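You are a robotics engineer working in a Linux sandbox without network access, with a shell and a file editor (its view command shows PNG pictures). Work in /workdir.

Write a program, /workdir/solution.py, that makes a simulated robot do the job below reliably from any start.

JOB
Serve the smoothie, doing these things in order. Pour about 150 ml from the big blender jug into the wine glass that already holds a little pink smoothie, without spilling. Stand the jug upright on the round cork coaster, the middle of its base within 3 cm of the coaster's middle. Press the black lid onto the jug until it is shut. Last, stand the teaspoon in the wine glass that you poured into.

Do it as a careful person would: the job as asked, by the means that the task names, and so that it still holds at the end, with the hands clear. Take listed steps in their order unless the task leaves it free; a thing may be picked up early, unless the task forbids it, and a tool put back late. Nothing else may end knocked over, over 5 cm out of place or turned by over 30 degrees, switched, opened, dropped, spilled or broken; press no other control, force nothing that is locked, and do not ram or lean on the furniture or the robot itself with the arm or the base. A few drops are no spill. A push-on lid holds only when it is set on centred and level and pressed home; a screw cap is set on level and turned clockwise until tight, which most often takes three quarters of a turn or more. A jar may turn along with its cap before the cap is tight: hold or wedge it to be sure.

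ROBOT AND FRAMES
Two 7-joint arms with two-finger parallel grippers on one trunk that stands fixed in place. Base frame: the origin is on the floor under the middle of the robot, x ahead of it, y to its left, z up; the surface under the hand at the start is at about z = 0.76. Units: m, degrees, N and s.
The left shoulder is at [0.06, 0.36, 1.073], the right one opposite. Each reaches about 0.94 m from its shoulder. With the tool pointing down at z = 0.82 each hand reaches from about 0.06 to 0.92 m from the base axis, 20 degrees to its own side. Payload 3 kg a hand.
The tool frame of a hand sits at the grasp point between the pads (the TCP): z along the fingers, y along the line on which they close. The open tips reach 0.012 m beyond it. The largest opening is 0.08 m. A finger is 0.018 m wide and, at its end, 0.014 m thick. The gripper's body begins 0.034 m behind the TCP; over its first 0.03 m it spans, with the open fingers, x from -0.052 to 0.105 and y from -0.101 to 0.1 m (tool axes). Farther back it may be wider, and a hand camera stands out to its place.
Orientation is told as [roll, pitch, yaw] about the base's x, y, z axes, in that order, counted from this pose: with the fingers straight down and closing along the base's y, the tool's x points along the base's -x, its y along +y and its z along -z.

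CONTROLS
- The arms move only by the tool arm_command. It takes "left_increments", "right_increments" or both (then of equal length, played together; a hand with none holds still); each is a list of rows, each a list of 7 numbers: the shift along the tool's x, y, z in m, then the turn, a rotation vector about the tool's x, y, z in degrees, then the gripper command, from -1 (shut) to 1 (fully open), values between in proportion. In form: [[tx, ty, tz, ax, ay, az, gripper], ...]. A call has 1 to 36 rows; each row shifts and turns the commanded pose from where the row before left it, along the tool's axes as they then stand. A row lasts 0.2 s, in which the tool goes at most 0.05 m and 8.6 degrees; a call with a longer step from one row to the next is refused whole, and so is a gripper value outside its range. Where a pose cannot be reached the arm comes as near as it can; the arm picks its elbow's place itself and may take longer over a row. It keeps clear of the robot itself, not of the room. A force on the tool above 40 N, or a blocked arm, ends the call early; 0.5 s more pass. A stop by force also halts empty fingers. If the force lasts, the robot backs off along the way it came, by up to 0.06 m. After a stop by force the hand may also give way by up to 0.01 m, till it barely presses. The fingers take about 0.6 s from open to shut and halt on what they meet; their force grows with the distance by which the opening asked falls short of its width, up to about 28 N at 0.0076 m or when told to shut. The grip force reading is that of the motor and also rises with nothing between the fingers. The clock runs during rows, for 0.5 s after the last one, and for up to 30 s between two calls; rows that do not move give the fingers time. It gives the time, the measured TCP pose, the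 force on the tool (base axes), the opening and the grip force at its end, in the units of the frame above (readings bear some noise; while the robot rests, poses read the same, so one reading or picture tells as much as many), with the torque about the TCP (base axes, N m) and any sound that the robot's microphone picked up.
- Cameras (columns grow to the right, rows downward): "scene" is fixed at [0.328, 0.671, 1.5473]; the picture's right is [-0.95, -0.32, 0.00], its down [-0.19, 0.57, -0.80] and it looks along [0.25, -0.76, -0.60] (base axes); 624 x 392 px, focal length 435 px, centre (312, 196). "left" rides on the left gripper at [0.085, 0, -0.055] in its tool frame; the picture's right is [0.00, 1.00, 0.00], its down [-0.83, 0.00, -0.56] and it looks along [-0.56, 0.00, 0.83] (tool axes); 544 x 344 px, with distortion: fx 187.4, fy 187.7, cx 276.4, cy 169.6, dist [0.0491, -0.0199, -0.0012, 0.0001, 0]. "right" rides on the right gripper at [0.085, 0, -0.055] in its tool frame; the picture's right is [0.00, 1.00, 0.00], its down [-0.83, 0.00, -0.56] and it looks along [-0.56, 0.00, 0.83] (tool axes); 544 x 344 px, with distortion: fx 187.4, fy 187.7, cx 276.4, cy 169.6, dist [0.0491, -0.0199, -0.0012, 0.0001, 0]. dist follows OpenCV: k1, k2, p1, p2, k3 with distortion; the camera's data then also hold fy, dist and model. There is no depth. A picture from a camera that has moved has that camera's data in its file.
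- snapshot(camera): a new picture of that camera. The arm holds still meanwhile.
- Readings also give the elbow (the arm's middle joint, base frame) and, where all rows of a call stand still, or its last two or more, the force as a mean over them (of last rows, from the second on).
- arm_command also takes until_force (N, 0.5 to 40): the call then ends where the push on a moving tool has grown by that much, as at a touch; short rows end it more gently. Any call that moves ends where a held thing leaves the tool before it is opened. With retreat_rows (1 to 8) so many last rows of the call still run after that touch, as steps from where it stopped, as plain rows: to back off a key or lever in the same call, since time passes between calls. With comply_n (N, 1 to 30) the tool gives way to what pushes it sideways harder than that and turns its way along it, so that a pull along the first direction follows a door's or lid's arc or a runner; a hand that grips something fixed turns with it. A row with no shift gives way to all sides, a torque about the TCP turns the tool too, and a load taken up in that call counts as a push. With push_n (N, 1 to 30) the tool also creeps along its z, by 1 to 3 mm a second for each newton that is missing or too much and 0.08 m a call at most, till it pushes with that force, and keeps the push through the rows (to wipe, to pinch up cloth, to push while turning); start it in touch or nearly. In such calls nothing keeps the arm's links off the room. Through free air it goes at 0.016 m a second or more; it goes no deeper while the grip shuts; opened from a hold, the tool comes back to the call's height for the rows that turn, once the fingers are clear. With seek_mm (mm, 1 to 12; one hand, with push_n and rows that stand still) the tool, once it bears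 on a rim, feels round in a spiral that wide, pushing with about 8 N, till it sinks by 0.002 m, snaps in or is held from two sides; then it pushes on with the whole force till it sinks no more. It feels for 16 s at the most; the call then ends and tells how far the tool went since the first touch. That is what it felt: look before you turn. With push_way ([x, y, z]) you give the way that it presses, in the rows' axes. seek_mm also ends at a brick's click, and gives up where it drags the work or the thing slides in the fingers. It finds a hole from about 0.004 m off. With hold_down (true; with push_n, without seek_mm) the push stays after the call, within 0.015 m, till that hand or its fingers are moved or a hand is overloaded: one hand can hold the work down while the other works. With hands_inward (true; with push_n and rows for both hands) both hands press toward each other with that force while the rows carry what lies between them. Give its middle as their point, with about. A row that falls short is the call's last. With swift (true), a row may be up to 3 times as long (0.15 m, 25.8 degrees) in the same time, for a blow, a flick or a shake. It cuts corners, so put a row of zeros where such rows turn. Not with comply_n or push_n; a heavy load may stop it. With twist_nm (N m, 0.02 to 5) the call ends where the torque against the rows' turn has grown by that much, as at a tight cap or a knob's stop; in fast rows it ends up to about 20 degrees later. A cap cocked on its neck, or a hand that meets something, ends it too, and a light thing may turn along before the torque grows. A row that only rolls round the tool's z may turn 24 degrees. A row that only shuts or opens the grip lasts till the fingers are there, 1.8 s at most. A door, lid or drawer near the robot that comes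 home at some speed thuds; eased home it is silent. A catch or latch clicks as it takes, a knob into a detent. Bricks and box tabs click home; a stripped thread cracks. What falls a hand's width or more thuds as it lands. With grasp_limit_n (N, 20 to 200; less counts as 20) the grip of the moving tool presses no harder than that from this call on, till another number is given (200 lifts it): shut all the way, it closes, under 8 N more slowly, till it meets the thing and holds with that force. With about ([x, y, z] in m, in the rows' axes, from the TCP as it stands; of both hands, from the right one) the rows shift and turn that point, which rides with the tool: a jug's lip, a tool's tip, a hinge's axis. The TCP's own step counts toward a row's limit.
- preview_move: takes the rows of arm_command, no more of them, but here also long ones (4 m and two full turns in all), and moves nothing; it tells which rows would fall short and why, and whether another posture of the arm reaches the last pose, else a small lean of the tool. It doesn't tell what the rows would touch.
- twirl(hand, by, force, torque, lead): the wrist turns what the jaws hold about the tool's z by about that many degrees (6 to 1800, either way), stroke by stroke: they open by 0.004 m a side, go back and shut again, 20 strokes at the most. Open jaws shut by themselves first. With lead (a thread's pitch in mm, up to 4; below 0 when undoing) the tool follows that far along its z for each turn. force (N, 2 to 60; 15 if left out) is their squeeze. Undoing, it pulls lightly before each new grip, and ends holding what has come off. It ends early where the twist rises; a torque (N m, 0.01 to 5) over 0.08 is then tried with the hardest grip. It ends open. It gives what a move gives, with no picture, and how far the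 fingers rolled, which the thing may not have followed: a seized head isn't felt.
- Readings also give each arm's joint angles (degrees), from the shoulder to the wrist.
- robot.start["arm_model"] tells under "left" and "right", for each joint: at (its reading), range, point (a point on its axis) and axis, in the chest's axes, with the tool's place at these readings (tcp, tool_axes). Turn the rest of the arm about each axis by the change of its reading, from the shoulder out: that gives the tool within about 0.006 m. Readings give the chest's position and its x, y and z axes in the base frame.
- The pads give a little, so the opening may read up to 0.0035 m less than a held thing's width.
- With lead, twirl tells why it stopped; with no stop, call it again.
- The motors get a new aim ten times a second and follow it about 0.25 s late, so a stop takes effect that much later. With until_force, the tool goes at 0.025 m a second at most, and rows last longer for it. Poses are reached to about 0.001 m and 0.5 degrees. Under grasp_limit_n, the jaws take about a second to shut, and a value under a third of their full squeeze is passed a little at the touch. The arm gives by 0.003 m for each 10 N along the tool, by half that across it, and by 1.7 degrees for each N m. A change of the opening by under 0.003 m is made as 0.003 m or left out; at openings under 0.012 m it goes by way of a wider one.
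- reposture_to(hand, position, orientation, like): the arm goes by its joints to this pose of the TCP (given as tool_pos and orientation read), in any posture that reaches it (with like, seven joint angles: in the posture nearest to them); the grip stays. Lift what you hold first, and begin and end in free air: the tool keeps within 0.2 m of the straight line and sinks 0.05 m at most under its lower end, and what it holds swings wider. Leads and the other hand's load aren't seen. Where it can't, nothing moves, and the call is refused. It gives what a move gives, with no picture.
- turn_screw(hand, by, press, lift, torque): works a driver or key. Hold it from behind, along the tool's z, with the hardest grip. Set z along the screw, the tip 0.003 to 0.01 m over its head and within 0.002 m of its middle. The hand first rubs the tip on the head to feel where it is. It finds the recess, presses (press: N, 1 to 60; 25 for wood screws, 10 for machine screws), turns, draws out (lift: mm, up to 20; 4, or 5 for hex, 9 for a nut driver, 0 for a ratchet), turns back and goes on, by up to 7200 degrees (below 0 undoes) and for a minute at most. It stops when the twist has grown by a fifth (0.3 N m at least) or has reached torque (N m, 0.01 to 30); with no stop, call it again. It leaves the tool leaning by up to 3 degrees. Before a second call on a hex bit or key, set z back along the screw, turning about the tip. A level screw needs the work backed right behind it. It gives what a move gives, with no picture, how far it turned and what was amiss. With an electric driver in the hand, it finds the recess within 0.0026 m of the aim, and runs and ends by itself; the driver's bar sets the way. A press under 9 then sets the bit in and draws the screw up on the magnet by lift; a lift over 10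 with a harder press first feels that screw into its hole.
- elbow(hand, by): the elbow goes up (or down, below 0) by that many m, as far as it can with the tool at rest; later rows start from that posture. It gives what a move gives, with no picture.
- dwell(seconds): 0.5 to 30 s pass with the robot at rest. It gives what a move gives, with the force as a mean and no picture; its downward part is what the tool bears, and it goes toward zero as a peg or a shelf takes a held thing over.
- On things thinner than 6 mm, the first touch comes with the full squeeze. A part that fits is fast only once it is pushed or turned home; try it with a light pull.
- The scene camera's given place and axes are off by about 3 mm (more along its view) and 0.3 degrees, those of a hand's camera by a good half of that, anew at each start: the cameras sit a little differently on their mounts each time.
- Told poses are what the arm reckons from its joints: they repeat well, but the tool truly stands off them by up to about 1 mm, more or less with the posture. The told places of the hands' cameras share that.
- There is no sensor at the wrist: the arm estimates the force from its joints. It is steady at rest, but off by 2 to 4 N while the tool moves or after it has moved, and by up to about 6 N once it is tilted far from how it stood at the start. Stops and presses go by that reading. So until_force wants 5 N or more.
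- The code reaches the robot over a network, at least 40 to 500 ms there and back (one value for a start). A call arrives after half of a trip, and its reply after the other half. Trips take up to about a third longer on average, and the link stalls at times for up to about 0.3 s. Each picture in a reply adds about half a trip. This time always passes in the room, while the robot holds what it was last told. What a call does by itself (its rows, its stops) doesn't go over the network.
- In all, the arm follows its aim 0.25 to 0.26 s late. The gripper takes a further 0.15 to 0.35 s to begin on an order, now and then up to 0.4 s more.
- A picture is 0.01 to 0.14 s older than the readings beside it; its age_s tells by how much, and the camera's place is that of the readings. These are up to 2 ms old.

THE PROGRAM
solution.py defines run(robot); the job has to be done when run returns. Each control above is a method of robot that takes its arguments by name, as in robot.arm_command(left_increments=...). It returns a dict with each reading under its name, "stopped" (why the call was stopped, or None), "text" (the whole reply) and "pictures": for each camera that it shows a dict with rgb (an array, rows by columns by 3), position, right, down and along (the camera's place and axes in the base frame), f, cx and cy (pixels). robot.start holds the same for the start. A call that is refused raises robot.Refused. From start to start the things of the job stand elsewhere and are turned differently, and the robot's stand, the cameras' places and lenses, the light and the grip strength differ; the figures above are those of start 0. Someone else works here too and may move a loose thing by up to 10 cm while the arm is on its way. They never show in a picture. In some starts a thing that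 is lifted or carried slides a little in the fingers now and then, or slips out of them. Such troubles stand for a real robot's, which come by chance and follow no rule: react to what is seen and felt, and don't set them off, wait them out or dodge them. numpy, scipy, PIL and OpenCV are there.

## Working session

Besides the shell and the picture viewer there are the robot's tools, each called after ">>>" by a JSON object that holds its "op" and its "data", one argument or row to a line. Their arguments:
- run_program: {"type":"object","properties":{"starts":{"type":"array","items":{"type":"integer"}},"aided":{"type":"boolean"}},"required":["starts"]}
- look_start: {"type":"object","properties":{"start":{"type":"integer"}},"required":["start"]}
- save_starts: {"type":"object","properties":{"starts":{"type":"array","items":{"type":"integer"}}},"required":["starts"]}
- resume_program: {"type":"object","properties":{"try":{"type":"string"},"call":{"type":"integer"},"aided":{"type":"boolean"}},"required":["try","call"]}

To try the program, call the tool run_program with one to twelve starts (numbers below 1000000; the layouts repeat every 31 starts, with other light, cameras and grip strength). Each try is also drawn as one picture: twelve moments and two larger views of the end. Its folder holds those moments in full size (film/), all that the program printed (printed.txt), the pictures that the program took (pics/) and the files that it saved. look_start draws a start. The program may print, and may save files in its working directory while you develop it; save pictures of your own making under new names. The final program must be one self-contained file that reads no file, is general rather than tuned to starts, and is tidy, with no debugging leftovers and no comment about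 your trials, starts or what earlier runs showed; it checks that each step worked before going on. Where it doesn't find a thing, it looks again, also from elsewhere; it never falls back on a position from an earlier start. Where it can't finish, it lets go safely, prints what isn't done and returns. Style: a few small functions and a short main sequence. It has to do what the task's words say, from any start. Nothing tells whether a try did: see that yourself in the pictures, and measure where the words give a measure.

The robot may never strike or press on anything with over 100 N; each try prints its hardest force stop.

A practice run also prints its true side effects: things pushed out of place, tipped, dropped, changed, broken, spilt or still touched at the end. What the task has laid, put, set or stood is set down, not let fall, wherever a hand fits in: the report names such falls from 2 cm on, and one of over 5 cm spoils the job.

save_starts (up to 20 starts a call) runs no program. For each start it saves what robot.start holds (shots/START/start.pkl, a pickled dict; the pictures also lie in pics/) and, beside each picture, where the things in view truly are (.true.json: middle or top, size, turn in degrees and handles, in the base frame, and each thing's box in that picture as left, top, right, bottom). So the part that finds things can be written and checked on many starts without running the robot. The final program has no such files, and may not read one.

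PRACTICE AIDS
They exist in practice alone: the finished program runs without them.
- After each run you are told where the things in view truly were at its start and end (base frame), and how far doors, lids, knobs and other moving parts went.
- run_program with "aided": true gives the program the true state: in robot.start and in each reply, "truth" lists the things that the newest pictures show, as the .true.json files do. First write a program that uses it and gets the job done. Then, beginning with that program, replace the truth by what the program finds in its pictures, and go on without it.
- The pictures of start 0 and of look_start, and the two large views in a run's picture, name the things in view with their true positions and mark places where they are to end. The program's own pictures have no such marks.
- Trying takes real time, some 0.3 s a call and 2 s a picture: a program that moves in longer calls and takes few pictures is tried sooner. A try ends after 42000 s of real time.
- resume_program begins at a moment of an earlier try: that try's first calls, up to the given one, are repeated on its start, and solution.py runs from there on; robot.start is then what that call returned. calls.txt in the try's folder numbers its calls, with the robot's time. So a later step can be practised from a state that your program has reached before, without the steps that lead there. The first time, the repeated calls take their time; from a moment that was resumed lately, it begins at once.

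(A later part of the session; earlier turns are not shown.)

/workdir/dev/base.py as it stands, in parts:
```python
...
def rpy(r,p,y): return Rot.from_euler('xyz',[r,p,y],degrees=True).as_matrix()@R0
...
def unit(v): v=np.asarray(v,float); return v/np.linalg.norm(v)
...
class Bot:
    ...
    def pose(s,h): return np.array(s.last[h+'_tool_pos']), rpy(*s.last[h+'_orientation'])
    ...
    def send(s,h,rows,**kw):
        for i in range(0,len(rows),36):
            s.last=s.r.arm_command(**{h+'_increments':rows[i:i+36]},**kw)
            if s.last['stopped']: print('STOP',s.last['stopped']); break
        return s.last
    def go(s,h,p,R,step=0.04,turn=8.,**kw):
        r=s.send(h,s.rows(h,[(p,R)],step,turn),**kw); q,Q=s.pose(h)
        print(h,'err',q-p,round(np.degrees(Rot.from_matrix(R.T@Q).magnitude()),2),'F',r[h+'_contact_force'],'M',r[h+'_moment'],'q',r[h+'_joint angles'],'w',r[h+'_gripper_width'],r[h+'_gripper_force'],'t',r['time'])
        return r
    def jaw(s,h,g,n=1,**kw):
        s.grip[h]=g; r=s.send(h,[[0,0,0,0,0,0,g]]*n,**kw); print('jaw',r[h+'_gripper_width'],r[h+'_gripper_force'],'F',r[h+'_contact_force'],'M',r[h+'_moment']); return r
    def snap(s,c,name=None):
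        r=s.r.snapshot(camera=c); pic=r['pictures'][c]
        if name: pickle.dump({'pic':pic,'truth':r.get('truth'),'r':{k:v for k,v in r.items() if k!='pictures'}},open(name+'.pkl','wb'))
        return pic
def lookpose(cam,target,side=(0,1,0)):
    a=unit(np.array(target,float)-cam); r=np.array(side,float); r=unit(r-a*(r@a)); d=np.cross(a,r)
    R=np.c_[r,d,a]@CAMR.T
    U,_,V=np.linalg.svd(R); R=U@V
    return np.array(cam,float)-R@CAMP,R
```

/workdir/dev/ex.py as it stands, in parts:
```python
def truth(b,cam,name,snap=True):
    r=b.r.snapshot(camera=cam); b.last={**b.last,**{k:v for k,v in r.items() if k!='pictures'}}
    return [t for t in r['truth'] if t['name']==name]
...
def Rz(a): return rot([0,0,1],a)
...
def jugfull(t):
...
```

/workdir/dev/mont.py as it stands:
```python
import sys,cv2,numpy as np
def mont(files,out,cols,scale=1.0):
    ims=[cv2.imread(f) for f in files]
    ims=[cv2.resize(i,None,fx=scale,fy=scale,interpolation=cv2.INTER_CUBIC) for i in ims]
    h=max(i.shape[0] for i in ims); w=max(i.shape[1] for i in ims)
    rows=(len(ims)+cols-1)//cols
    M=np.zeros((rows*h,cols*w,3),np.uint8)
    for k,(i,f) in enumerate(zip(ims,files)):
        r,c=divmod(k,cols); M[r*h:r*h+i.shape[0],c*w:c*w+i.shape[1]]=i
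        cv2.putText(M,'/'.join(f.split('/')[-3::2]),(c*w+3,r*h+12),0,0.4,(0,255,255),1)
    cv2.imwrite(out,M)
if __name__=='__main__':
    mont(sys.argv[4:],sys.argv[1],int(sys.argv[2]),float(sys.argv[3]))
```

```bash
cd /workdir; python3 - <<'EOF'
import sys; sys.path.insert(0,'dev')
from base import *
for A,rv in (([-0.1673,0.0955,0.0276],[78.5648,56.354,94.4356]),([-0.1658,0.098,0.0313],[80.2402,56.8959,92.7946])):
    M=Rot.from_rotvec(rv,degrees=True).as_matrix()  # tool<-jug
    print('TCP in jug',-M.T@A,'z',M.T[:,2],'y',M.T[:,1],'x',M.T[:,0])
z=unit([0.35,0.94,-0.06]); y=unit([0.94,-0.34,0.07]); y=unit(y-z*(y@z)); N=np.c_[np.cross(y,z),y,z]
print(Rot.from_matrix(N.T@M.T).as_rotvec(degrees=True))
EOF
head -30 runs/011_start25/printed.txt | grep -v jug | cut -c1-170; python3 dev/mont.py v/a.png 4 0.9 $(ls runs/012_start25/pics/*left.png | tail -12 | head -8) $(ls runs/012_start25/pics/*right.png | tail -12 | head -8)
```

```text
TCP in jug [-0.1197  0.0011  0.1535] z [0.4001 0.9079 0.1254] y [ 0.907  -0.4119  0.088 ] x [-0.1315 -0.0785  0.9882]
TCP in jug [-0.1196  0.002   0.1542] z [0.3999 0.9116 0.0953] y [ 0.9102 -0.4072  0.0758] x [-0.1079 -0.0564  0.9926]
[-3.9092  8.6243 -0.3923]
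right err [-0.0005 -0.0003  0.0006] 0.44 F [1.1, -1.0, -0.2] M [0.22, 0.22, -0.07] q [9.8, 63.3, 23.5, 34.8, 23.2, 71.8, -78.9] w 0.0479 0.1 t 80.0
left err [0.0004 0.0001 0.0004] 0.17 F [0.8, -2.1, -15.2] M [0.16, 0.45, 0.24] q [45.9, 12.8, -24.1, 109.9, -75.6, 59.4, -121.4] w 0.0189 36.6 t 81.4
th 66 [1.4, -2.5, -15.1] [0.17, 0.25, 0.24] 
left err [ 0.0003 -0.0001  0.0002] 0.12 F [1.5, -1.7, -16.5] M [0.4, 0.18, 0.26] q [45.7, 13.4, -23.8, 108.3, -74.0, 60.1, -124.7] w 0.0189 35.9 t 85.6
th 68 [2.0, -2.1, -16.5] [0.33, 0.1, 0.24] 
left err [-0.0005 -0.0005 -0.0002] 0.25 F [2.0, -2.2, -15.8] M [0.19, 0.2, 0.19] q [45.3, 14.3, -23.6, 106.5, -72.3, 60.7, -128.0] w 0.0189 35.9 t 89.7
th 70 [2.1, -2.3, -15.2] [0.13, 0.21, 0.24] 
left err [0.0003 0.0003 0.0001] 0.26 F [2.0, -2.4, -14.7] M [0.02, 0.15, 0.32] q [45.0, 15.3, -23.3, 104.4, -70.6, 61.4, -131.0] w 0.0189 35.9 t 93.8
th 72 [2.3, -2.8, -14.6] [0.06, 0.16, 0.34] 
left err [-0.0002 -0.0001 -0.0001] 0.45 F [0.8, -1.3, -15.1] M [-0.14, 0.27, 0.16] q [44.5, 16.4, -22.8, 102.0, -68.2, 62.3, -136.0] w 0.0189 36.5 t 98.0
th 74 [1.5, -1.2, -14.7] [-0.09, 0.04, 0.03] 
left err [ 0.0004 -0.0003  0.0001] 0.19 F [0.8, -1.8, -15.4] M [0.1, -0.13, 0.15] q [44.1, 17.7, -22.5, 99.8, -66.6, 63.3, -139.2] w 0.0189 35.7 t 102.1
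th 76 [0.7, -1.9, -14.3] [0.1, -0.1, 0.16] 
left err [-0.0011  0.0001  0.0003] 0.21 F [0.9, -2.2, -16.1] M [0.1, -0.2, 0.11] q [43.6, 18.8, -22.3, 97.7, -65.2, 64.0, -142.2] w 0.0189 35.9 t 106.4
th 78 [0.6, -1.9, -15.8] [0.08, -0.22, 0.04] 
left err [ 0.0015  0.0005 -0.0001] 0.08 F [1.8, -0.8, -14.0] M [-0.1, -0.19, 0.22] q [43.1, 20.3, -21.9, 95.0, -63.5, 65.1, -145.6] w 0.0189 35.8 t 110.5
th 80 [2.1, -1.3, -14.2] [-0.07, -0.21, 0.22] 
left err [-0.0005  0.0001  0.0008] 0.27 F [1.0, -1.5, -14.4] M [-0.09, -0.26, 0.18] q [42.4, 21.8, -21.5, 92.2, -61.5, 66.3, -149.7] w 0.0189 35.8 t 114.6
th 82 [0.9, -1.7, -14.1] [-0.13, -0.25, 0.2] 
[{'name': 'wine glass', 'centre': [0.847, 0.157, 0.86], 'size': [0.077, 0.077, 0.2], 'yaw': 45.0, 'tilt': 0, 'foot_top_z': [0.76, 0.959]}, {'name': 'wine glass', 'centre'
```

View /workdir/v/a.png

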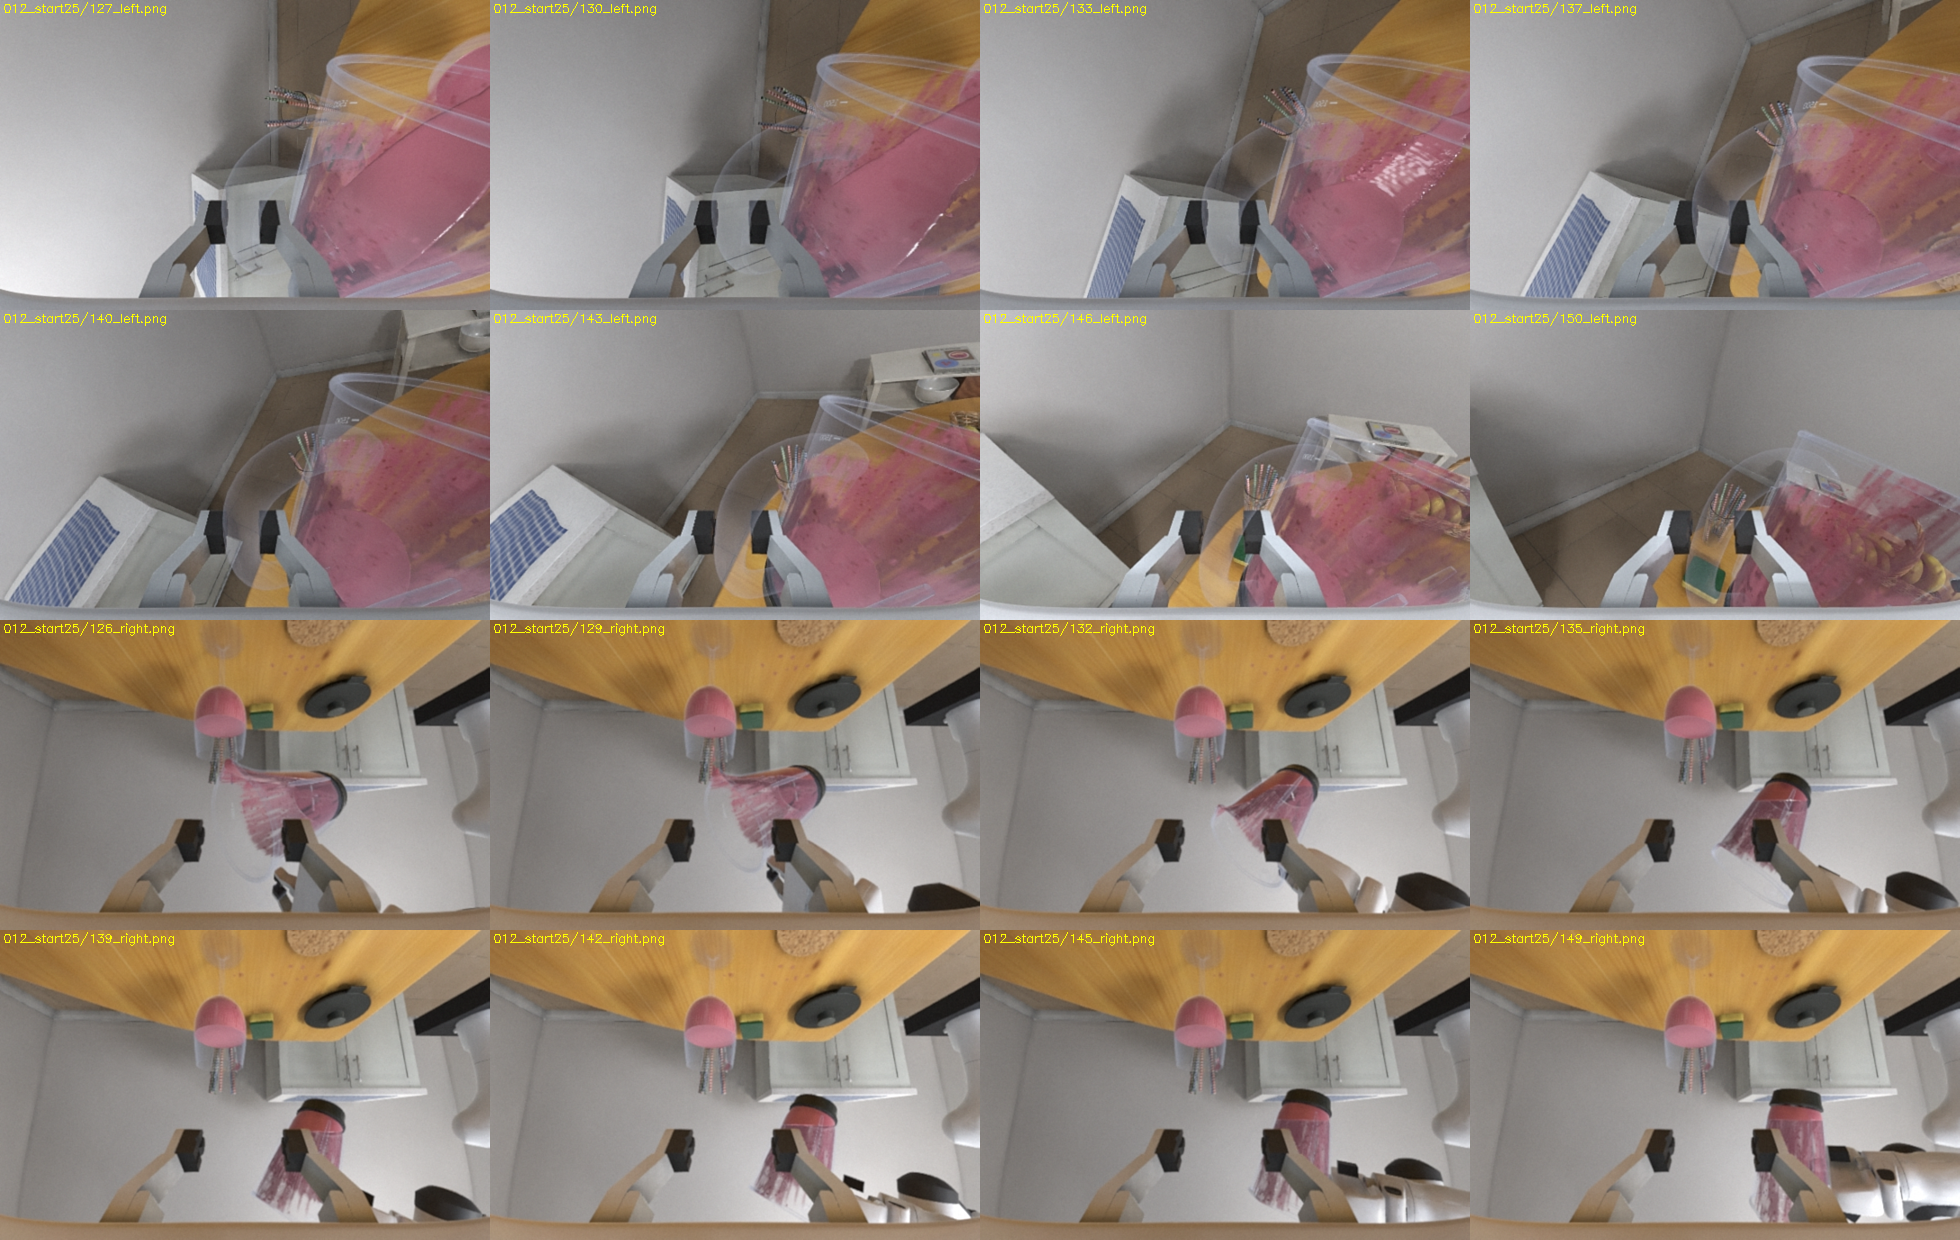

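```bash
cd /workdir; tail -2 runs/012_start25/calls.txt; cat > dev/e9.py <<'EOF'
def state(b,cam='right'):
    t=truth(b,cam,'blender jug')[0]; A,Rj,x=jugfull(t); p,R=b.pose('left')
    print('jug',x.round(1),'tilt',t['tilt'],'A',A,'| TCP in jug',Rj.T@(p-A),'axes z,y in jug',(Rj.T@R)[:,2].round(2),(Rj.T@R)[:,1].round(2))
    return A,Rj,p,R
def run(robot):
    b=Bot(robot); b.grip['right']=0.2; b.grip['left']=-1
    C=np.array([0.701,0.109,0.766]); K=np.array([0.578,0.292,0.795])
    A,Rj,p,R=state(b)
    b.go('right',*lookpose(np.array([0.72,-0.28,1.12]),C+[0,0,0.12],(-1,0,0)))
    D=Rz(0)@Rj.T
    b.go('left',np.r_[C[:2],A[2]]+D@(p-A),D@R,step=0.03,turn=5)
    b.go('left',C+[0,0,0.04]+D@(p-A),D@R,step=0.03,turn=5)
    A,Rj,p,R=state(b)
    b.go('left',p+C-A-[0,0,0.02],R,step=0.005,until_force=8); state(b)
    b.jaw('left',-0.1); state(b)
    b.jaw('left',0.5); A,Rj,p,R=state(b)
    b.go('left',p-R[:,2]*0.07,R,step=0.015); state(b)
    b.go('left',p-R[:,2]*0.07+[0,0,0.22],R)
    b.last=robot.reposture_to(hand='left',position=[float(x) for x in K+[0,0,0.25]],orientation=[0,0,0],like=[4,-10,1,97,0,93,5]); print(b.last['left_joint angles'])
    b.jaw('left',1); b.snap('left'); print(truth(b,'left','blender lid'))
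EOF
cat dev/base.py dev/ex.py dev/e9.py > solution.py
```

```text
136 138.9 s snapshot
137 139.1 s snapshot
```

>>> {"op": "resume_program", "data": {
  "try": "012_start25",
  "call": 137,
  "aided": true
}}

```text
start 25: the program ran to its end; ended at 161 s after 18 calls; force stops 0; side effects: none; picture: runs/013_start25/film.png
truly, at the start (base frame, m): blender jug middle [0.54, 0.041, 0.873], turned 90.0 degrees; wine glass middle [0.847, 0.157, 0.86], turned 45.0 degrees; coaster middle [0.701, 0.109, 0.763], turned -169.0 degrees; teaspoon middle [0.515, -0.244, 0.767], turned 156.0 degrees
truly, at the end (base frame, m): blender jug middle [0.676, 0.114, 0.879], turned 0.0 degrees; wine glass middle [0.847, 0.157, 0.86], turned 45.0 degrees; coaster middle [0.701, 0.109, 0.763], turned -169.0 degrees; teaspoon middle [0.515, -0.244, 0.767], turned 156.0 degrees; wine glass middle [0.775, -0.245, 0.86], turned -90.0 degrees; blender lid middle [0.578, 0.292, 0.782], turned -90.0 degrees; sponge middle [0.755, 0.375, 0.776]; tall glass middle [0.77, -0.345, 0.835], turned -90.0 degrees; shot glass of chia seeds middle [0.828, -0.108, 0.798], turned -90.0 degrees; paper straw middle [0.845, 0.435, 0.868], turned 145.0 degrees; paper straw middle [0.873, 0.386, 0.868], turned -84.0 degrees; paper straw middle [0.852, 0.441, 0.868], turned 134.0 degrees; paper straw middle [0.885, 0.389, 0.868], turned -50.0 degrees; paper straw middle [0.892, 0.396, 0.868], turned -37.0 degrees; shot glass of sesame seeds middle [0.891, -0.063, 0.798], turned -90.0 degrees; paper straw middle [0.897, 0.403, 0.868], turned -26.0 degrees
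jug [-47.9   0.3   0. ] tilt 0 A [0.6665 0.2805 0.9883] | TCP in jug [-0.1209  0.0002  0.1574] axes z,y in jug [0.17 0.95 0.26] [ 0.88 -0.26  0.39]
right err [ 0.0008 -0.0016  0.0001] 0.21 F [0.5, 0.3, -1.1] M [0.14, 0.34, 0.04] q [-6.1, 22.3, 18.4, 86.9, 19.2, 70.2, -87.3] w 0.0479 0.0 t 141.5
left err [-0.0017 -0.0007  0.0024] 2.26 F [0.5, -2.4, -12.4] M [0.09, 1.98, 0.33] q [57.8, 33.4, -13.1, 91.2, -74.5, 123.5, -34.8] w 0.0259 36.4 t 144.2
left err [0.0054 0.006  0.0007] 0.28 F [1.5, -3.8, -12.5] M [-0.3, 2.06, 0.65] q [54.3, 52.8, -10.8, 85.7, -66.6, 120.0, -19.5] w 0.0259 35.8 t 146.3
jug [-0.2  0.   0.9] tilt 1 A [0.706  0.1167 0.8065] | TCP in jug [-0.1205  0.0006  0.1576] axes z,y in jug [0.16 0.96 0.24] [ 0.88 -0.25  0.4 ]
STOP stopped in row 11 (left hand): the force on the tool changed by as much as was asked; the commanded pose now lies on the row's line, as far along as the tool got
left err [0.0023 0.0033 0.0183] 2.28 F [0.9, -2.9, -11.7] M [-0.23, 1.9, 0.56] q [54.4, 59.6, -10.8, 81.1, -65.3, 121.0, -16.6] w 0.0259 36.3 t 149.5
jug [-0.9 -1.5  1.5] tilt 2 A [0.7079 0.1134 0.7674] | TCP in jug [-0.121  -0.0004  0.1578] axes z,y in jug [0.15 0.95 0.26] [ 0.88 -0.25  0.4 ]
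jaw 0.036 0.0 F [1.4, -3.6, 1.5] M [-0.17, 0.35, 0.52]
jug [ 0. -0. -0.] tilt 0 A [0.707  0.114  0.7665] | TCP in jug [-0.1242 -0.0031  0.1544] axes z,y in jug [0.16 0.94 0.29] [ 0.87 -0.28  0.4 ]
jaw 0.0598 0.0 F [1.4, -3.4, 1.4] M [-0.16, 0.35, 0.52]
jug [ 0. -0. -0.] tilt 0 A [0.707  0.114  0.7665] | TCP in jug [-0.1242 -0.0031  0.1544] axes z,y in jug [0.16 0.94 0.29] [ 0.87 -0.28  0.41]
left err [0.0002 0.0005 0.0003] 0.19 F [2.0, -2.2, 1.5] M [-0.14, 0.43, 0.46] q [57.5, 70.6, -10.3, 63.7, -64.7, 126.9, -23.0] w 0.0598 0.0 t 155.0
jug [ 0. -0. -0.] tilt 0 A [0.707  0.114  0.7665] | TCP in jug [-0.1354 -0.0686  0.1342] axes z,y in jug [0.16 0.94 0.29] [ 0.87 -0.27  0.41]
left err [-0.0003  0.0001 -0.0004] 0.26 F [2.6, -3.4, 1.6] M [-0.09, 0.42, 0.48] q [61.8, 45.3, -14.6, 78.6, -74.0, 128.3, -36.6] w 0.0598 0.0 t 157.1
[9.9, -2.6, -2.5, 125.7, 0.0, 56.9, 7.8]
jaw 0.0801 0.1 F [1.1, 0.7, 2.0] M [-0.12, -0.03, -0.07]
[{'name': 'blender lid', 'centre': [0.578, 0.292, 0.782], 'size': [0.162, 0.147, 0.045], 'yaw': -90.0, 'tilt': 0, 'foot_top_z': [0.76, 0.805], 'handles': [[0.578, 0.3, 0.795]]}]
```

```bash
cd /workdir; tail -1 runs/013_start25/calls.txt; cat > dev/e10.py <<'EOF'
def lid(b,cam='right'):
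    r=b.r.snapshot(camera=cam)
    for t in r['truth']:
        if t['name'] in('blender lid','blender jug'): print('   ',{k:v for k,v in t.items() if k not in('box','size')})
def run(robot):
    b=Bot(robot); b.grip['right']=0.2; b.grip['left']=1
    A=np.array([0.707,0.114,0.766]); K=np.array([0.578,0.300,0.795]); R=rpy(0,0,0)
    b.go('left',K+[0,0,0.08],R); b.snap('left'); b.go('left',K,R,step=0.02); b.snap('left'); b.jaw('left',-1); 
    b.go('left',K+[0,0,0.27],R); b.snap('left'); 
    b.go('right',*lookpose(np.array([0.72,-0.14,1.05]),A+[0,0,0.25],(-1,0,0))); lid(b)
    b.go('left',A+[0,0,0.3],R); b.go('left',A+[0,0,0.275],R); b.snap('left'); lid(b)
    r=b.go('left',A+[0,0,0.22],R,step=0.005,until_force=6); print(r['text'][:400]); lid(b); b.snap('left')
    for f in (15,30):
        r=b.send('left',[[0,0,0,0,0,0,-1]]*8,push_n=f); print(r['text'][:600]); lid(b)
EOF
cat dev/base.py dev/ex.py dev/e10.py > solution.py
```

```text
155 161.3 s snapshot
```

>>> {"op": "resume_program", "data": {
  "try": "013_start25",
  "call": 155,
  "aided": true
}}

```text
start 25: the program ran to its end; ended at 181 s after 20 calls; force stops 0; side effects: jug/cap is still touched; picture: runs/014_start25/film.png
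truly, at the start (base frame, m): blender jug middle [0.54, 0.041, 0.873], turned 90.0 degrees; wine glass middle [0.847, 0.157, 0.86], turned 45.0 degrees; coaster middle [0.701, 0.109, 0.763], turned -169.0 degrees; teaspoon middle [0.515, -0.244, 0.767], turned 156.0 degrees
truly, at the end (base frame, m): blender jug middle [0.677, 0.114, 0.879], turned 0.0 degrees; wine glass middle [0.847, 0.157, 0.86], turned 45.0 degrees; coaster middle [0.701, 0.109, 0.763], turned -169.0 degrees; blender lid middle [0.708, 0.106, 1.0], turned -90.0 degrees; wine glass middle [0.775, -0.245, 0.86], turned -90.0 degrees; shot glass of chia seeds middle [0.828, -0.108, 0.798], turned -90.0 degrees; shot glass of sesame seeds middle [0.891, -0.063, 0.798], turned -90.0 degrees; paper straw middle [0.873, 0.386, 0.868], turned -84.0 degrees; sponge middle [0.755, 0.375, 0.776]; paper straw middle [0.885, 0.389, 0.868], turned -50.0 degrees; paper straw middle [0.892, 0.396, 0.868], turned -37.0 degrees; shot glass of hemp seeds middle [0.928, -0.117, 0.798], turned -90.0 degrees; paper straw middle [0.897, 0.403, 0.868], turned -26.0 degrees; paper straw middle [0.845, 0.435, 0.868], turned 145.0 degrees; paper straw middle [0.9, 0.412, 0.868], turned -14.0 degrees; paper straw middle [0.852, 0.441, 0.868], turned 134.0 degrees
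75.6
left_tool_pos: [0.7068, 0.1147, 1.0138]
left_orientation: [-0.2, -0.2, -0.1]
left_contact_force: [1.3, -0.6, 2.6]
left_moment: [0.0, 0.06, 0.09]
left_gripper_width: 0.0392
left_gripper_force: 36.0
left_joint angles: [14.3, 28.3, 7.9, 87.7, -4.1, 64.0, 23.0]
left_elbow: [0.272, 0.294, 1.3129]
right_tool_pos: [0.7154, -0.0426, 1.077]
right_orientation: [0.4, -48.2, 92.6]
right_contact_fo
    {'name': 'blender jug', 'centre': [0.676, 0.114, 0.879], 'yaw': 0.0, 'tilt': 0, 'foot_top_z': [0.766, 0.991], 'handles': [[0.588, 0.114, 0.921]]}
    {'name': 'blender lid', 'centre': [0.707, 0.106, 1.001], 'yaw': -90.0, 'tilt': 0, 'foot_top_z': [0.979, 1.024], 'handles': [[0.707, 0.114, 1.014]]}
time: 178.3
left_tool_pos: [0.7073, 0.1144, 1.0135]
left_orientation: [-0.1, -0.4, 0.0]
left_contact_force: [1.4, -0.1, 14.5]
left_mean force: [0.89, 0.14, 12.51]
left_moment: [-0.05, 0.15, 0.04]
left_gripper_width: 0.0388
left_gripper_force: 36.0
left_joint angles: [14.4, 28.4, 7.9, 87.6, -4.2, 63.9, 23.1]
left_elbow: [0.2718, 0.294, 1.312]
right_tool_pos: [0.7151, -0.0425, 1.0773]
right_orientation: [0.4, -48.2, 92.6]
right_contact_force: [-0.2, -0.8, -0.4]
right_mean force: [-0.2, -0.82, -0.33]
right_moment: [0.24, 0.1, -0.15]
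right_gripper_width: 0.0479
right_gripper_force: 0.0
right_joint
    {'name': 'blender jug', 'centre': [0.676, 0.114, 0.879], 'yaw': 0.0, 'tilt': 0, 'foot_top_z': [0.766, 0.991], 'handles': [[0.588, 0.113, 0.921]]}
    {'name': 'blender lid', 'centre': [0.708, 0.106, 1.001], 'yaw': -90.0, 'tilt': 0, 'foot_top_z': [0.978, 1.024], 'handles': [[0.708, 0.114, 1.013]]}
time: 180.7
left_tool_pos: [0.7079, 0.1139, 1.011]
left_orientation: [-0.1, -0.5, -0.1]
left_contact_force: [-1.3, 3.6, 28.2]
left_mean force: [-1.13, 3.1, 26.41]
left_moment: [-0.05, 0.28, 0.02]
left_gripper_width: 0.0381
left_gripper_force: 35.8
left_joint angles: [14.4, 28.6, 7.8, 87.6, -4.3, 63.6, 23.2]
left_elbow: [0.273, 0.2931, 1.311]
right_tool_pos: [0.7147, -0.0425, 1.0774]
right_orientation: [0.3, -48.2, 92.7]
right_contact_force: [-0.2, -0.9, -0.3]
right_mean force: [-0.18, -0.84, -0.34]
right_moment: [0.24, 0.1, -0.15]
right_gripper_width: 0.0479
right_gripper_force: 0.1
right_join
    {'name': 'blender jug', 'centre': [0.677, 0.114, 0.879], 'yaw': 0.0, 'tilt': 0, 'foot_top_z': [0.766, 0.991], 'handles': [[0.589, 0.113, 0.921]]}
    {'name': 'blender lid', 'centre': [0.708, 0.106, 1.0], 'yaw': -90.0, 'tilt': 0, 'foot_top_z': [0.977, 1.023], 'handles': [[0.708, 0.114, 1.012]]}
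```

```bash
cd /workdir; cat runs/014_start25/printed.txt | cut -c1-330; python3 dev/mont.py v/a.png 3 1.1 $(ls runs/014_start25/pics/*.png | tail -10 | head -9)
```

```text
left err [ 0.     -0.0001 -0.0001] 0.36 F [0.0, 0.1, 1.7] M [-0.1, -0.16, -0.08] q [4.7, 14.0, 1.9, 133.2, -1.1, 32.8, 7.2] w 0.0801 0.1 t 163.0
left err [ 0.0001 -0.0001  0.0002] 0.37 F [0.8, -0.1, 1.4] M [0.02, 0.06, -0.02] q [4.9, 25.1, 1.5, 132.3, -1.4, 22.4, 7.8] w 0.0801 0.0 t 164.7
jaw 0.0392 36.0 F [0.7, 0.1, 0.5] M [0.07, 0.05, -0.04]
left err [ 0.0005  0.0003 -0.0007] 0.41 F [0.3, -0.2, 0.1] M [0.12, 0.08, -0.11] q [4.3, -3.8, 2.2, 123.9, 0.3, 60.2, 6.5] w 0.0392 36.2 t 168.4
right err [ 0.     -0.0004  0.0008] 0.21 F [0.0, -0.6, 1.1] M [0.11, 0.27, -0.13] q [-5.5, 29.8, 28.0, 88.8, 39.8, 57.4, -95.2] w 0.0479 0.0 t 170.1
    {'name': 'blender jug', 'centre': [0.676, 0.114, 0.879], 'yaw': 0.0, 'tilt': 0, 'foot_top_z': [0.766, 0.991], 'handles': [[0.588, 0.114, 0.921]]}
    {'name': 'blender lid', 'centre': [0.579, 0.292, 1.052], 'yaw': -90.0, 'tilt': 1, 'foot_top_z': [1.028, 1.075], 'handles': [[0.579, 0.3, 1.064]]}
left err [ 0.0001 -0.0005 -0.0003] 0.33 F [0.2, -0.6, -0.3] M [-0.08, -0.02, 0.0] q [14.4, 26.7, 8.2, 82.5, -3.8, 71.2, 22.6] w 0.0392 36.4 t 172.1
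left err [-0.0007 -0.0001  0.0005] 0.41 F [0.8, -0.9, 1.4] M [-0.04, 0.12, 0.09] q [14.6, 27.1, 7.9, 85.4, -4.2, 67.6, 23.5] w 0.0392 36.2 t 172.9
    {'name': 'blender jug', 'centre': [0.676, 0.114, 0.879], 'yaw': 0.0, 'tilt': 0, 'foot_top_z': [0.766, 0.991], 'handles': [[0.588, 0.114, 0.921]]}
    {'name': 'blender lid', 'centre': [0.706, 0.106, 1.029], 'yaw': -90.0, 'tilt': 0, 'foot_top_z': [1.005, 1.052], 'handles': [[0.706, 0.114, 1.041]]}
STOP stopped in row 8 (left hand): the force on the tool changed by as much as was asked; the commanded pose now lies on the row's line, as far along as the tool got
left err [-0.0002  0.0007  0.0278] 0.3 F [1.3, -0.6, 2.6] M [0.0, 0.06, 0.09] q [14.3, 28.3, 7.9, 87.7, -4.1, 64.0, 23.0] w 0.0392 36.0 t 175.6
time: 175.6
left_tool_pos: [0.7068, 0.1147, 1.0138]
left_orientation: [-0.2, -0.2, -0.1]
left_contact_force: [1.3, -0.6, 2.6]
left_moment: [0.0, 0.06, 0.09]
left_gripper_width: 0.0392
left_gripper_force: 36.0
left_joint angles: [14.3, 28.3, 7.9, 87.7, -4.1, 64.0, 23.0]
left_elbow: [0.272, 0.294, 1.3129]
right_tool_pos: [0.7154, -0.0426, 1.077]
right_orientation: [0.4, -48.2, 92.6]
right_contact_fo
    {'name': 'blender jug', 'centre': [0.676, 0.114, 0.879], 'yaw': 0.0, 'tilt': 0, 'foot_top_z': [0.766, 0.991], 'handles': [[0.588, 0.114, 0.921]]}
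    {'name': 'blender lid', 'centre': [0.707, 0.106, 1.001], 'yaw': -90.0, 'tilt': 0, 'foot_top_z': [0.979, 1.024], 'handles': [[0.707, 0.114, 1.014]]}
time: 178.3
left_tool_pos: [0.7073, 0.1144, 1.0135]
left_orientation: [-0.1, -0.4, 0.0]
left_contact_force: [1.4, -0.1, 14.5]
left_mean force: [0.89, 0.14, 12.51]
left_moment: [-0.05, 0.15, 0.04]
left_gripper_width: 0.0388
left_gripper_force: 36.0
left_joint angles: [14.4, 28.4, 7.9, 87.6, -4.2, 63.9, 23.1]
left_elbow: [0.2718, 0.294, 1.312]
right_tool_pos: [0.7151, -0.0425, 1.0773]
right_orientation: [0.4, -48.2, 92.6]
right_contact_force: [-0.2, -0.8, -0.4]
right_mean force: [-0.2, -0.82, -0.33]
right_moment: [0.24, 0.1, -0.15]
right_gripper_width: 0.0479
right_gripper_force: 0.0
right_joint
    {'name': 'blender jug', 'centre': [0.676, 0.114, 0.879], 'yaw': 0.0, 'tilt': 0, 'foot_top_z': [0.766, 0.991], 'handles': [[0.588, 0.113, 0.921]]}
    {'name': 'blender lid', 'centre': [0.708, 0.106, 1.001], 'yaw': -90.0, 'tilt': 0, 'foot_top_z': [0.978, 1.024], 'handles': [[0.708, 0.114, 1.013]]}
time: 180.7
left_tool_pos: [0.7079, 0.1139, 1.011]
left_orientation: [-0.1, -0.5, -0.1]
left_contact_force: [-1.3, 3.6, 28.2]
left_mean force: [-1.13, 3.1, 26.41]
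left_moment: [-0.05, 0.28, 0.02]
left_gripper_width: 0.0381
left_gripper_force: 35.8
left_joint angles: [14.4, 28.6, 7.8, 87.6, -4.3, 63.6, 23.2]
left_elbow: [0.273, 0.2931, 1.311]
right_tool_pos: [0.7147, -0.0425, 1.0774]
right_orientation: [0.3, -48.2, 92.7]
right_contact_force: [-0.2, -0.9, -0.3]
right_mean force: [-0.18, -0.84, -0.34]
right_moment: [0.24, 0.1, -0.15]
right_gripper_width: 0.0479
right_gripper_force: 0.1
right_join
    {'name': 'blender jug', 'centre': [0.677, 0.114, 0.879], 'yaw': 0.0, 'tilt': 0, 'foot_top_z': [0.766, 0.991], 'handles': [[0.589, 0.113, 0.921]]}
    {'name': 'blender lid', 'centre': [0.708, 0.106, 1.0], 'yaw': -90.0, 'tilt': 0, 'foot_top_z': [0.977, 1.023], 'handles': [[0.708, 0.114, 1.012]]}
```

View /workdir/v/a.png

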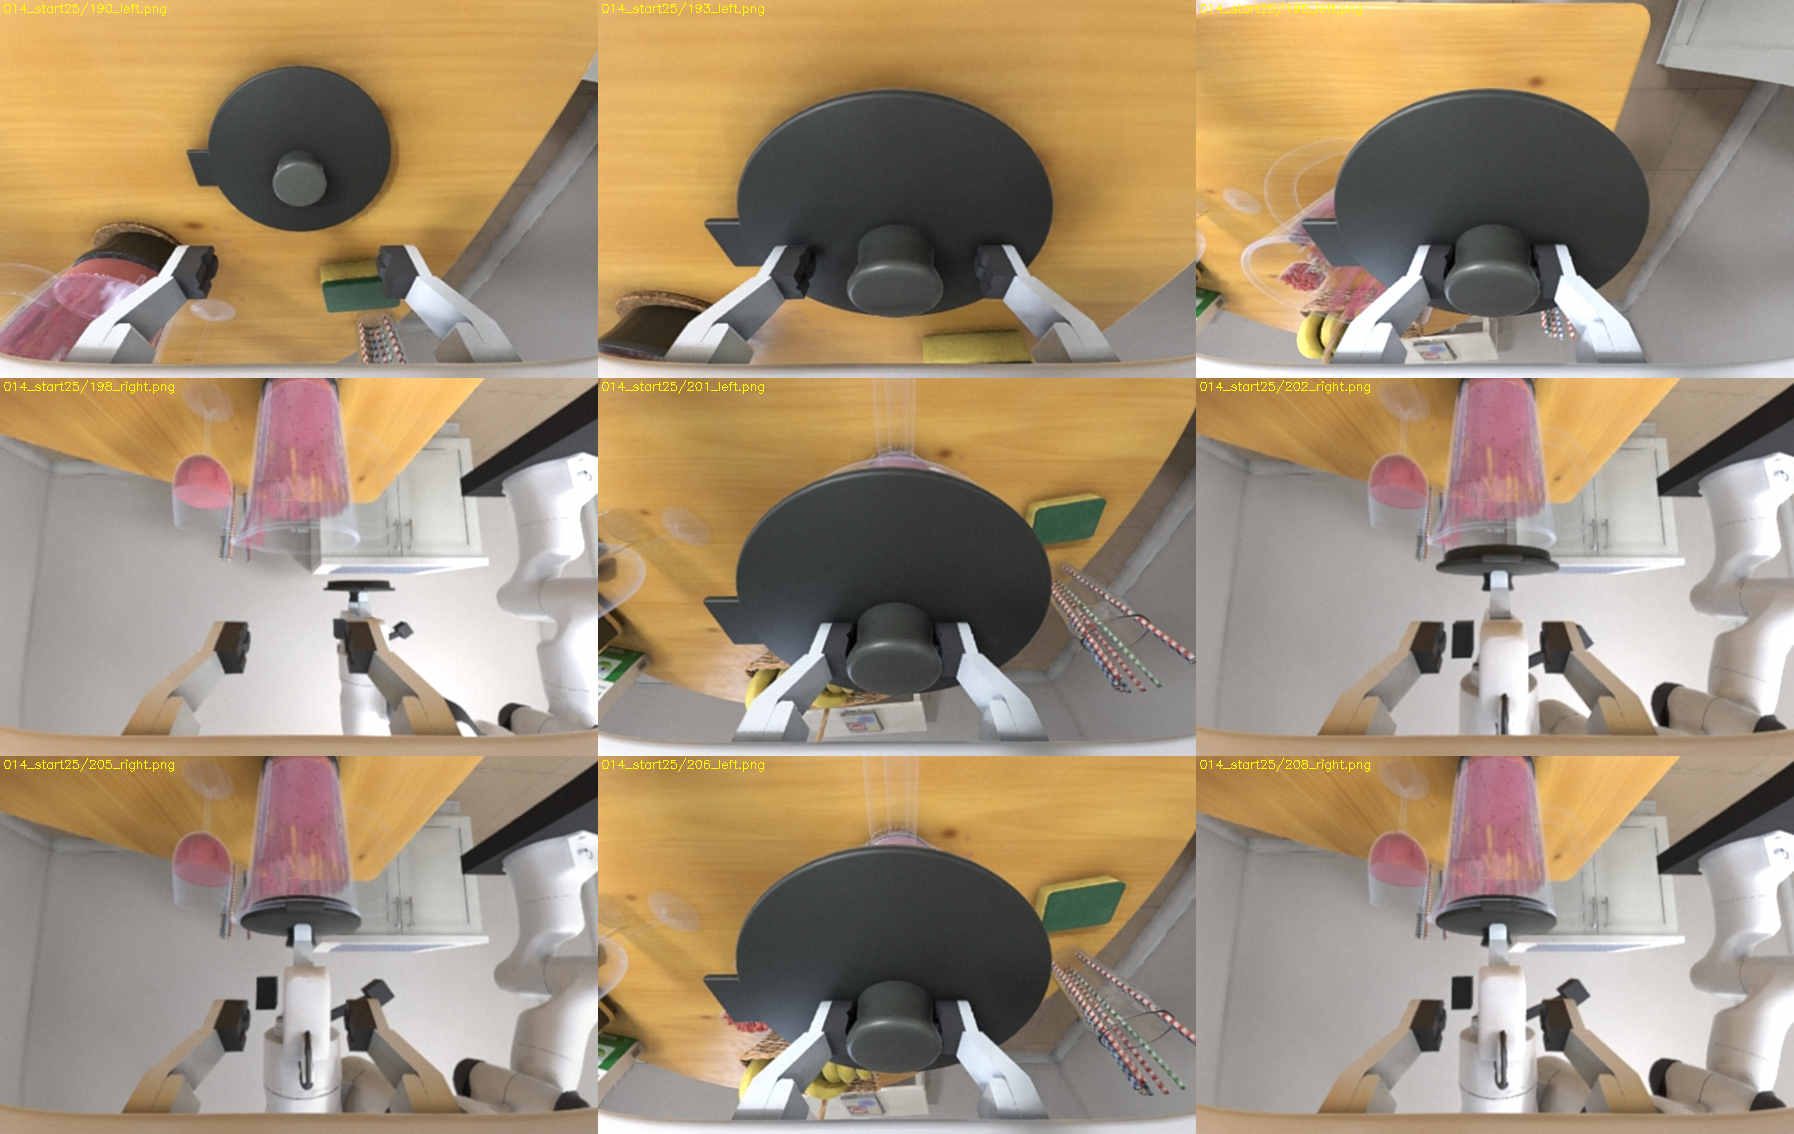

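```bash
cd /workdir; tail -8 runs/014_start25/calls.txt; cat > dev/e11.py <<'EOF'
def lid(b,cam='right'):
    r=b.r.snapshot(camera=cam)
    for t in r['truth']:
        if t['name'] in('blender lid','blender jug'): print('   ',t['name'],t['centre'],t['tilt'],t['foot_top_z'])
def show(r): print(r['left_tool_pos'],r['left_contact_force'],r['left_gripper_width'],r['stopped'],[l for l in r['text'].split('\n') if not l.startswith(('left_','right_','chest','time'))],[k for k in r if not k.startswith(('left_','right_','chest','time'))])
def run(robot):
    b=Bot(robot); b.grip['right']=0.2; b.grip['left']=-1
    for f in (10,15,20,25,30,30):
        r=b.send('left',[[0,0,0,0,0,0,-1]]*8,push_n=f); show(r); lid(b)
    for i in range(6):
        r=b.send('left',[[0,0,-0.003,0,0,0,-1]]*1); show(r); lid(b)
EOF
cat dev/base.py dev/ex.py dev/e11.py > solution.py
```

```text
168 173.3 s snapshot
169 175.6 s arm_command
170 175.8 s snapshot
171 176.0 s snapshot
172 178.3 s arm_command
173 178.4 s snapshot
174 180.7 s arm_command
175 180.9 s snapshot
```

>>> {"op": "resume_program", "data": {
  "try": "014_start25",
  "call": 171,
  "aided": true
}}

```text
start 25: the program ran to its end; ended at 197 s after 24 calls; force stops 0; side effects: jug/cap is still touched; picture: runs/015_start25/film.png
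truly, at the start (base frame, m): blender jug middle [0.54, 0.041, 0.873], turned 90.0 degrees; wine glass middle [0.847, 0.157, 0.86], turned 45.0 degrees; coaster middle [0.701, 0.109, 0.763], turned -169.0 degrees; teaspoon middle [0.515, -0.244, 0.767], turned 156.0 degrees
truly, at the end (base frame, m): blender jug middle [0.676, 0.113, 0.879], turned 0.0 degrees; wine glass middle [0.847, 0.157, 0.86], turned 45.0 degrees; coaster middle [0.701, 0.108, 0.763], turned -169.0 degrees; blender lid middle [0.707, 0.106, 1.0], turned -90.0 degrees; wine glass middle [0.775, -0.245, 0.86], turned -90.0 degrees; shot glass of chia seeds middle [0.828, -0.108, 0.798], turned -90.0 degrees; shot glass of sesame seeds middle [0.891, -0.063, 0.798], turned -90.0 degrees; paper straw middle [0.873, 0.386, 0.868], turned -84.0 degrees; sponge middle [0.755, 0.375, 0.776]; paper straw middle [0.885, 0.389, 0.868], turned -50.0 degrees; shot glass of hemp seeds middle [0.928, -0.117, 0.798], turned -90.0 degrees; paper straw middle [0.892, 0.396, 0.868], turned -37.0 degrees; paper straw middle [0.897, 0.403, 0.868], turned -26.0 degrees; paper straw middle [0.845, 0.435, 0.868], turned 145.0 degrees; paper straw middle [0.9, 0.412, 0.868], turned -14.0 degrees; paper straw middle [0.852, 0.441, 0.868], turned 134.0 degrees
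ints allow a turn about the tool's z of: [250.0, -100.0]"] ['stopped', 'text', "left joints allow a turn about the tool's z of", 'truth', 'pictures']
    blender jug [0.677, 0.113, 0.879] 0 [0.766, 0.991]
    blender lid [0.708, 0.105, 1.0] 0 [0.977, 1.023]
[0.7084, 0.1134, 1.011] [0.5, 1.8, 28.7] 0.0381 None ["left joints allow a turn about the tool's z of: [250.0, -100.0]"] ['stopped', 'text', "left joints allow a turn about the tool's z of", 'truth', 'pictures']
    blender jug [0.677, 0.113, 0.879] 0 [0.766, 0.992]
    blender lid [0.708, 0.105, 1.0] 0 [0.977, 1.023]
[0.7082, 0.1133, 1.011] [2.0, 1.3, 24.7] 0.0381 None ["left joints allow a turn about the tool's z of: [250.0, -100.0]"] ['stopped', 'text', "left joints allow a turn about the tool's z of", 'truth', 'pictures']
    blender jug [0.677, 0.113, 0.879] 0 [0.766, 0.991]
    blender lid [0.708, 0.105, 1.0] 0 [0.977, 1.023]
[0.7081, 0.1133, 1.011] [2.6, 0.9, 19.7] 0.0381 None ["left joints allow a turn about the tool's z of: [250.0, -100.0]"] ['stopped', 'text', "left joints allow a turn about the tool's z of", 'truth', 'pictures']
    blender jug [0.677, 0.113, 0.879] 0 [0.766, 0.991]
    blender lid [0.708, 0.105, 1.0] 0 [0.977, 1.023]
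[0.7079, 0.1133, 1.011] [3.3, 0.6, 14.5] 0.0381 None ["left joints allow a turn about the tool's z of: [250.0, -100.0]"] ['stopped', 'text', "left joints allow a turn about the tool's z of", 'truth', 'pictures']
    blender jug [0.677, 0.113, 0.879] 0 [0.766, 0.991]
    blender lid [0.708, 0.105, 1.0] 0 [0.977, 1.023]
[0.7076, 0.1134, 1.0111] [3.0, 0.0, 10.4] 0.0381 None ["left joints allow a turn about the tool's z of: [250.0, -100.0]"] ['stopped', 'text', "left joints allow a turn about the tool's z of", 'truth', 'pictures']
    blender jug [0.677, 0.113, 0.879] 0 [0.766, 0.991]
    blender lid [0.708, 0.105, 1.0] 0 [0.977, 1.023]
[0.7077, 0.1134, 1.0111] [2.5, 0.6, 5.9] 0.0381 None ["left joints allow a turn about the tool's z of: [250.0, -100.0]"] ['stopped', 'text', "left joints allow a turn about the tool's z of", 'truth', 'pictures']
    blender jug [0.677, 0.113, 0.879] 0 [0.766, 0.991]
    blender lid [0.708, 0.105, 1.0] 0 [0.977, 1.023]
[0.7073, 0.1135, 1.0111] [3.1, -0.2, 0.2] 0.0381 None ["left joints allow a turn about the tool's z of: [250.0, -100.0]"] ['stopped', 'text', "left joints allow a turn about the tool's z of", 'truth', 'pictures']
    blender jug [0.677, 0.113, 0.879] 0 [0.766, 0.991]
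    blender lid [0.707, 0.106, 1.0] 0 [0.977, 1.023]
```

```bash
cd /workdir; head -14 runs/015_start25/printed.txt | cut -c1-330
```

```text
[0.7077, 0.1142, 1.0136] [0.7, 0.1, 10.4] 0.0388 None ["left joints allow a turn about the tool's z of: [250.0, -100.0]"] ['stopped', 'text', "left joints allow a turn about the tool's z of", 'truth', 'pictures']
    blender jug [0.677, 0.114, 0.879] 0 [0.766, 0.991]
    blender lid [0.708, 0.106, 1.001] 0 [0.978, 1.024]
[0.7078, 0.1142, 1.0135] [1.0, 0.2, 14.9] 0.0388 None ["left joints allow a turn about the tool's z of: [250.0, -100.0]"] ['stopped', 'text', "left joints allow a turn about the tool's z of", 'truth', 'pictures']
    blender jug [0.677, 0.114, 0.879] 0 [0.766, 0.991]
    blender lid [0.708, 0.106, 1.001] 0 [0.978, 1.024]
[0.708, 0.1137, 1.0134] [0.7, 1.6, 19.7] 0.0388 None ["left joints allow a turn about the tool's z of: [250.0, -100.0]"] ['stopped', 'text', "left joints allow a turn about the tool's z of", 'truth', 'pictures']
    blender jug [0.677, 0.114, 0.879] 0 [0.766, 0.991]
    blender lid [0.708, 0.106, 1.001] 0 [0.978, 1.023]
[0.7082, 0.1137, 1.0111] [-0.2, 3.8, 24.3] 0.0381 None ["left joints allow a turn about the tool's z of: [250.0, -100.0]", 'heard: snap'] ['stopped', 'text', "left joints allow a turn about the tool's z of", 'heard', 'truth', 'pictures']
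    blender jug [0.677, 0.113, 0.879] 0 [0.766, 0.991]
    blender lid [0.708, 0.106, 1.0] 0 [0.977, 1.023]
[0.7082, 0.1134, 1.011] [1.0, 2.8, 28.5] 0.0381 None ["left joints allow a turn about the tool's z of: [250.0, -100.0]"] ['stopped', 'text', "left joints allow a turn about the tool's z of", 'truth', 'pictures']
    blender jug [0.677, 0.113, 0.879] 0 [0.766, 0.991]
```

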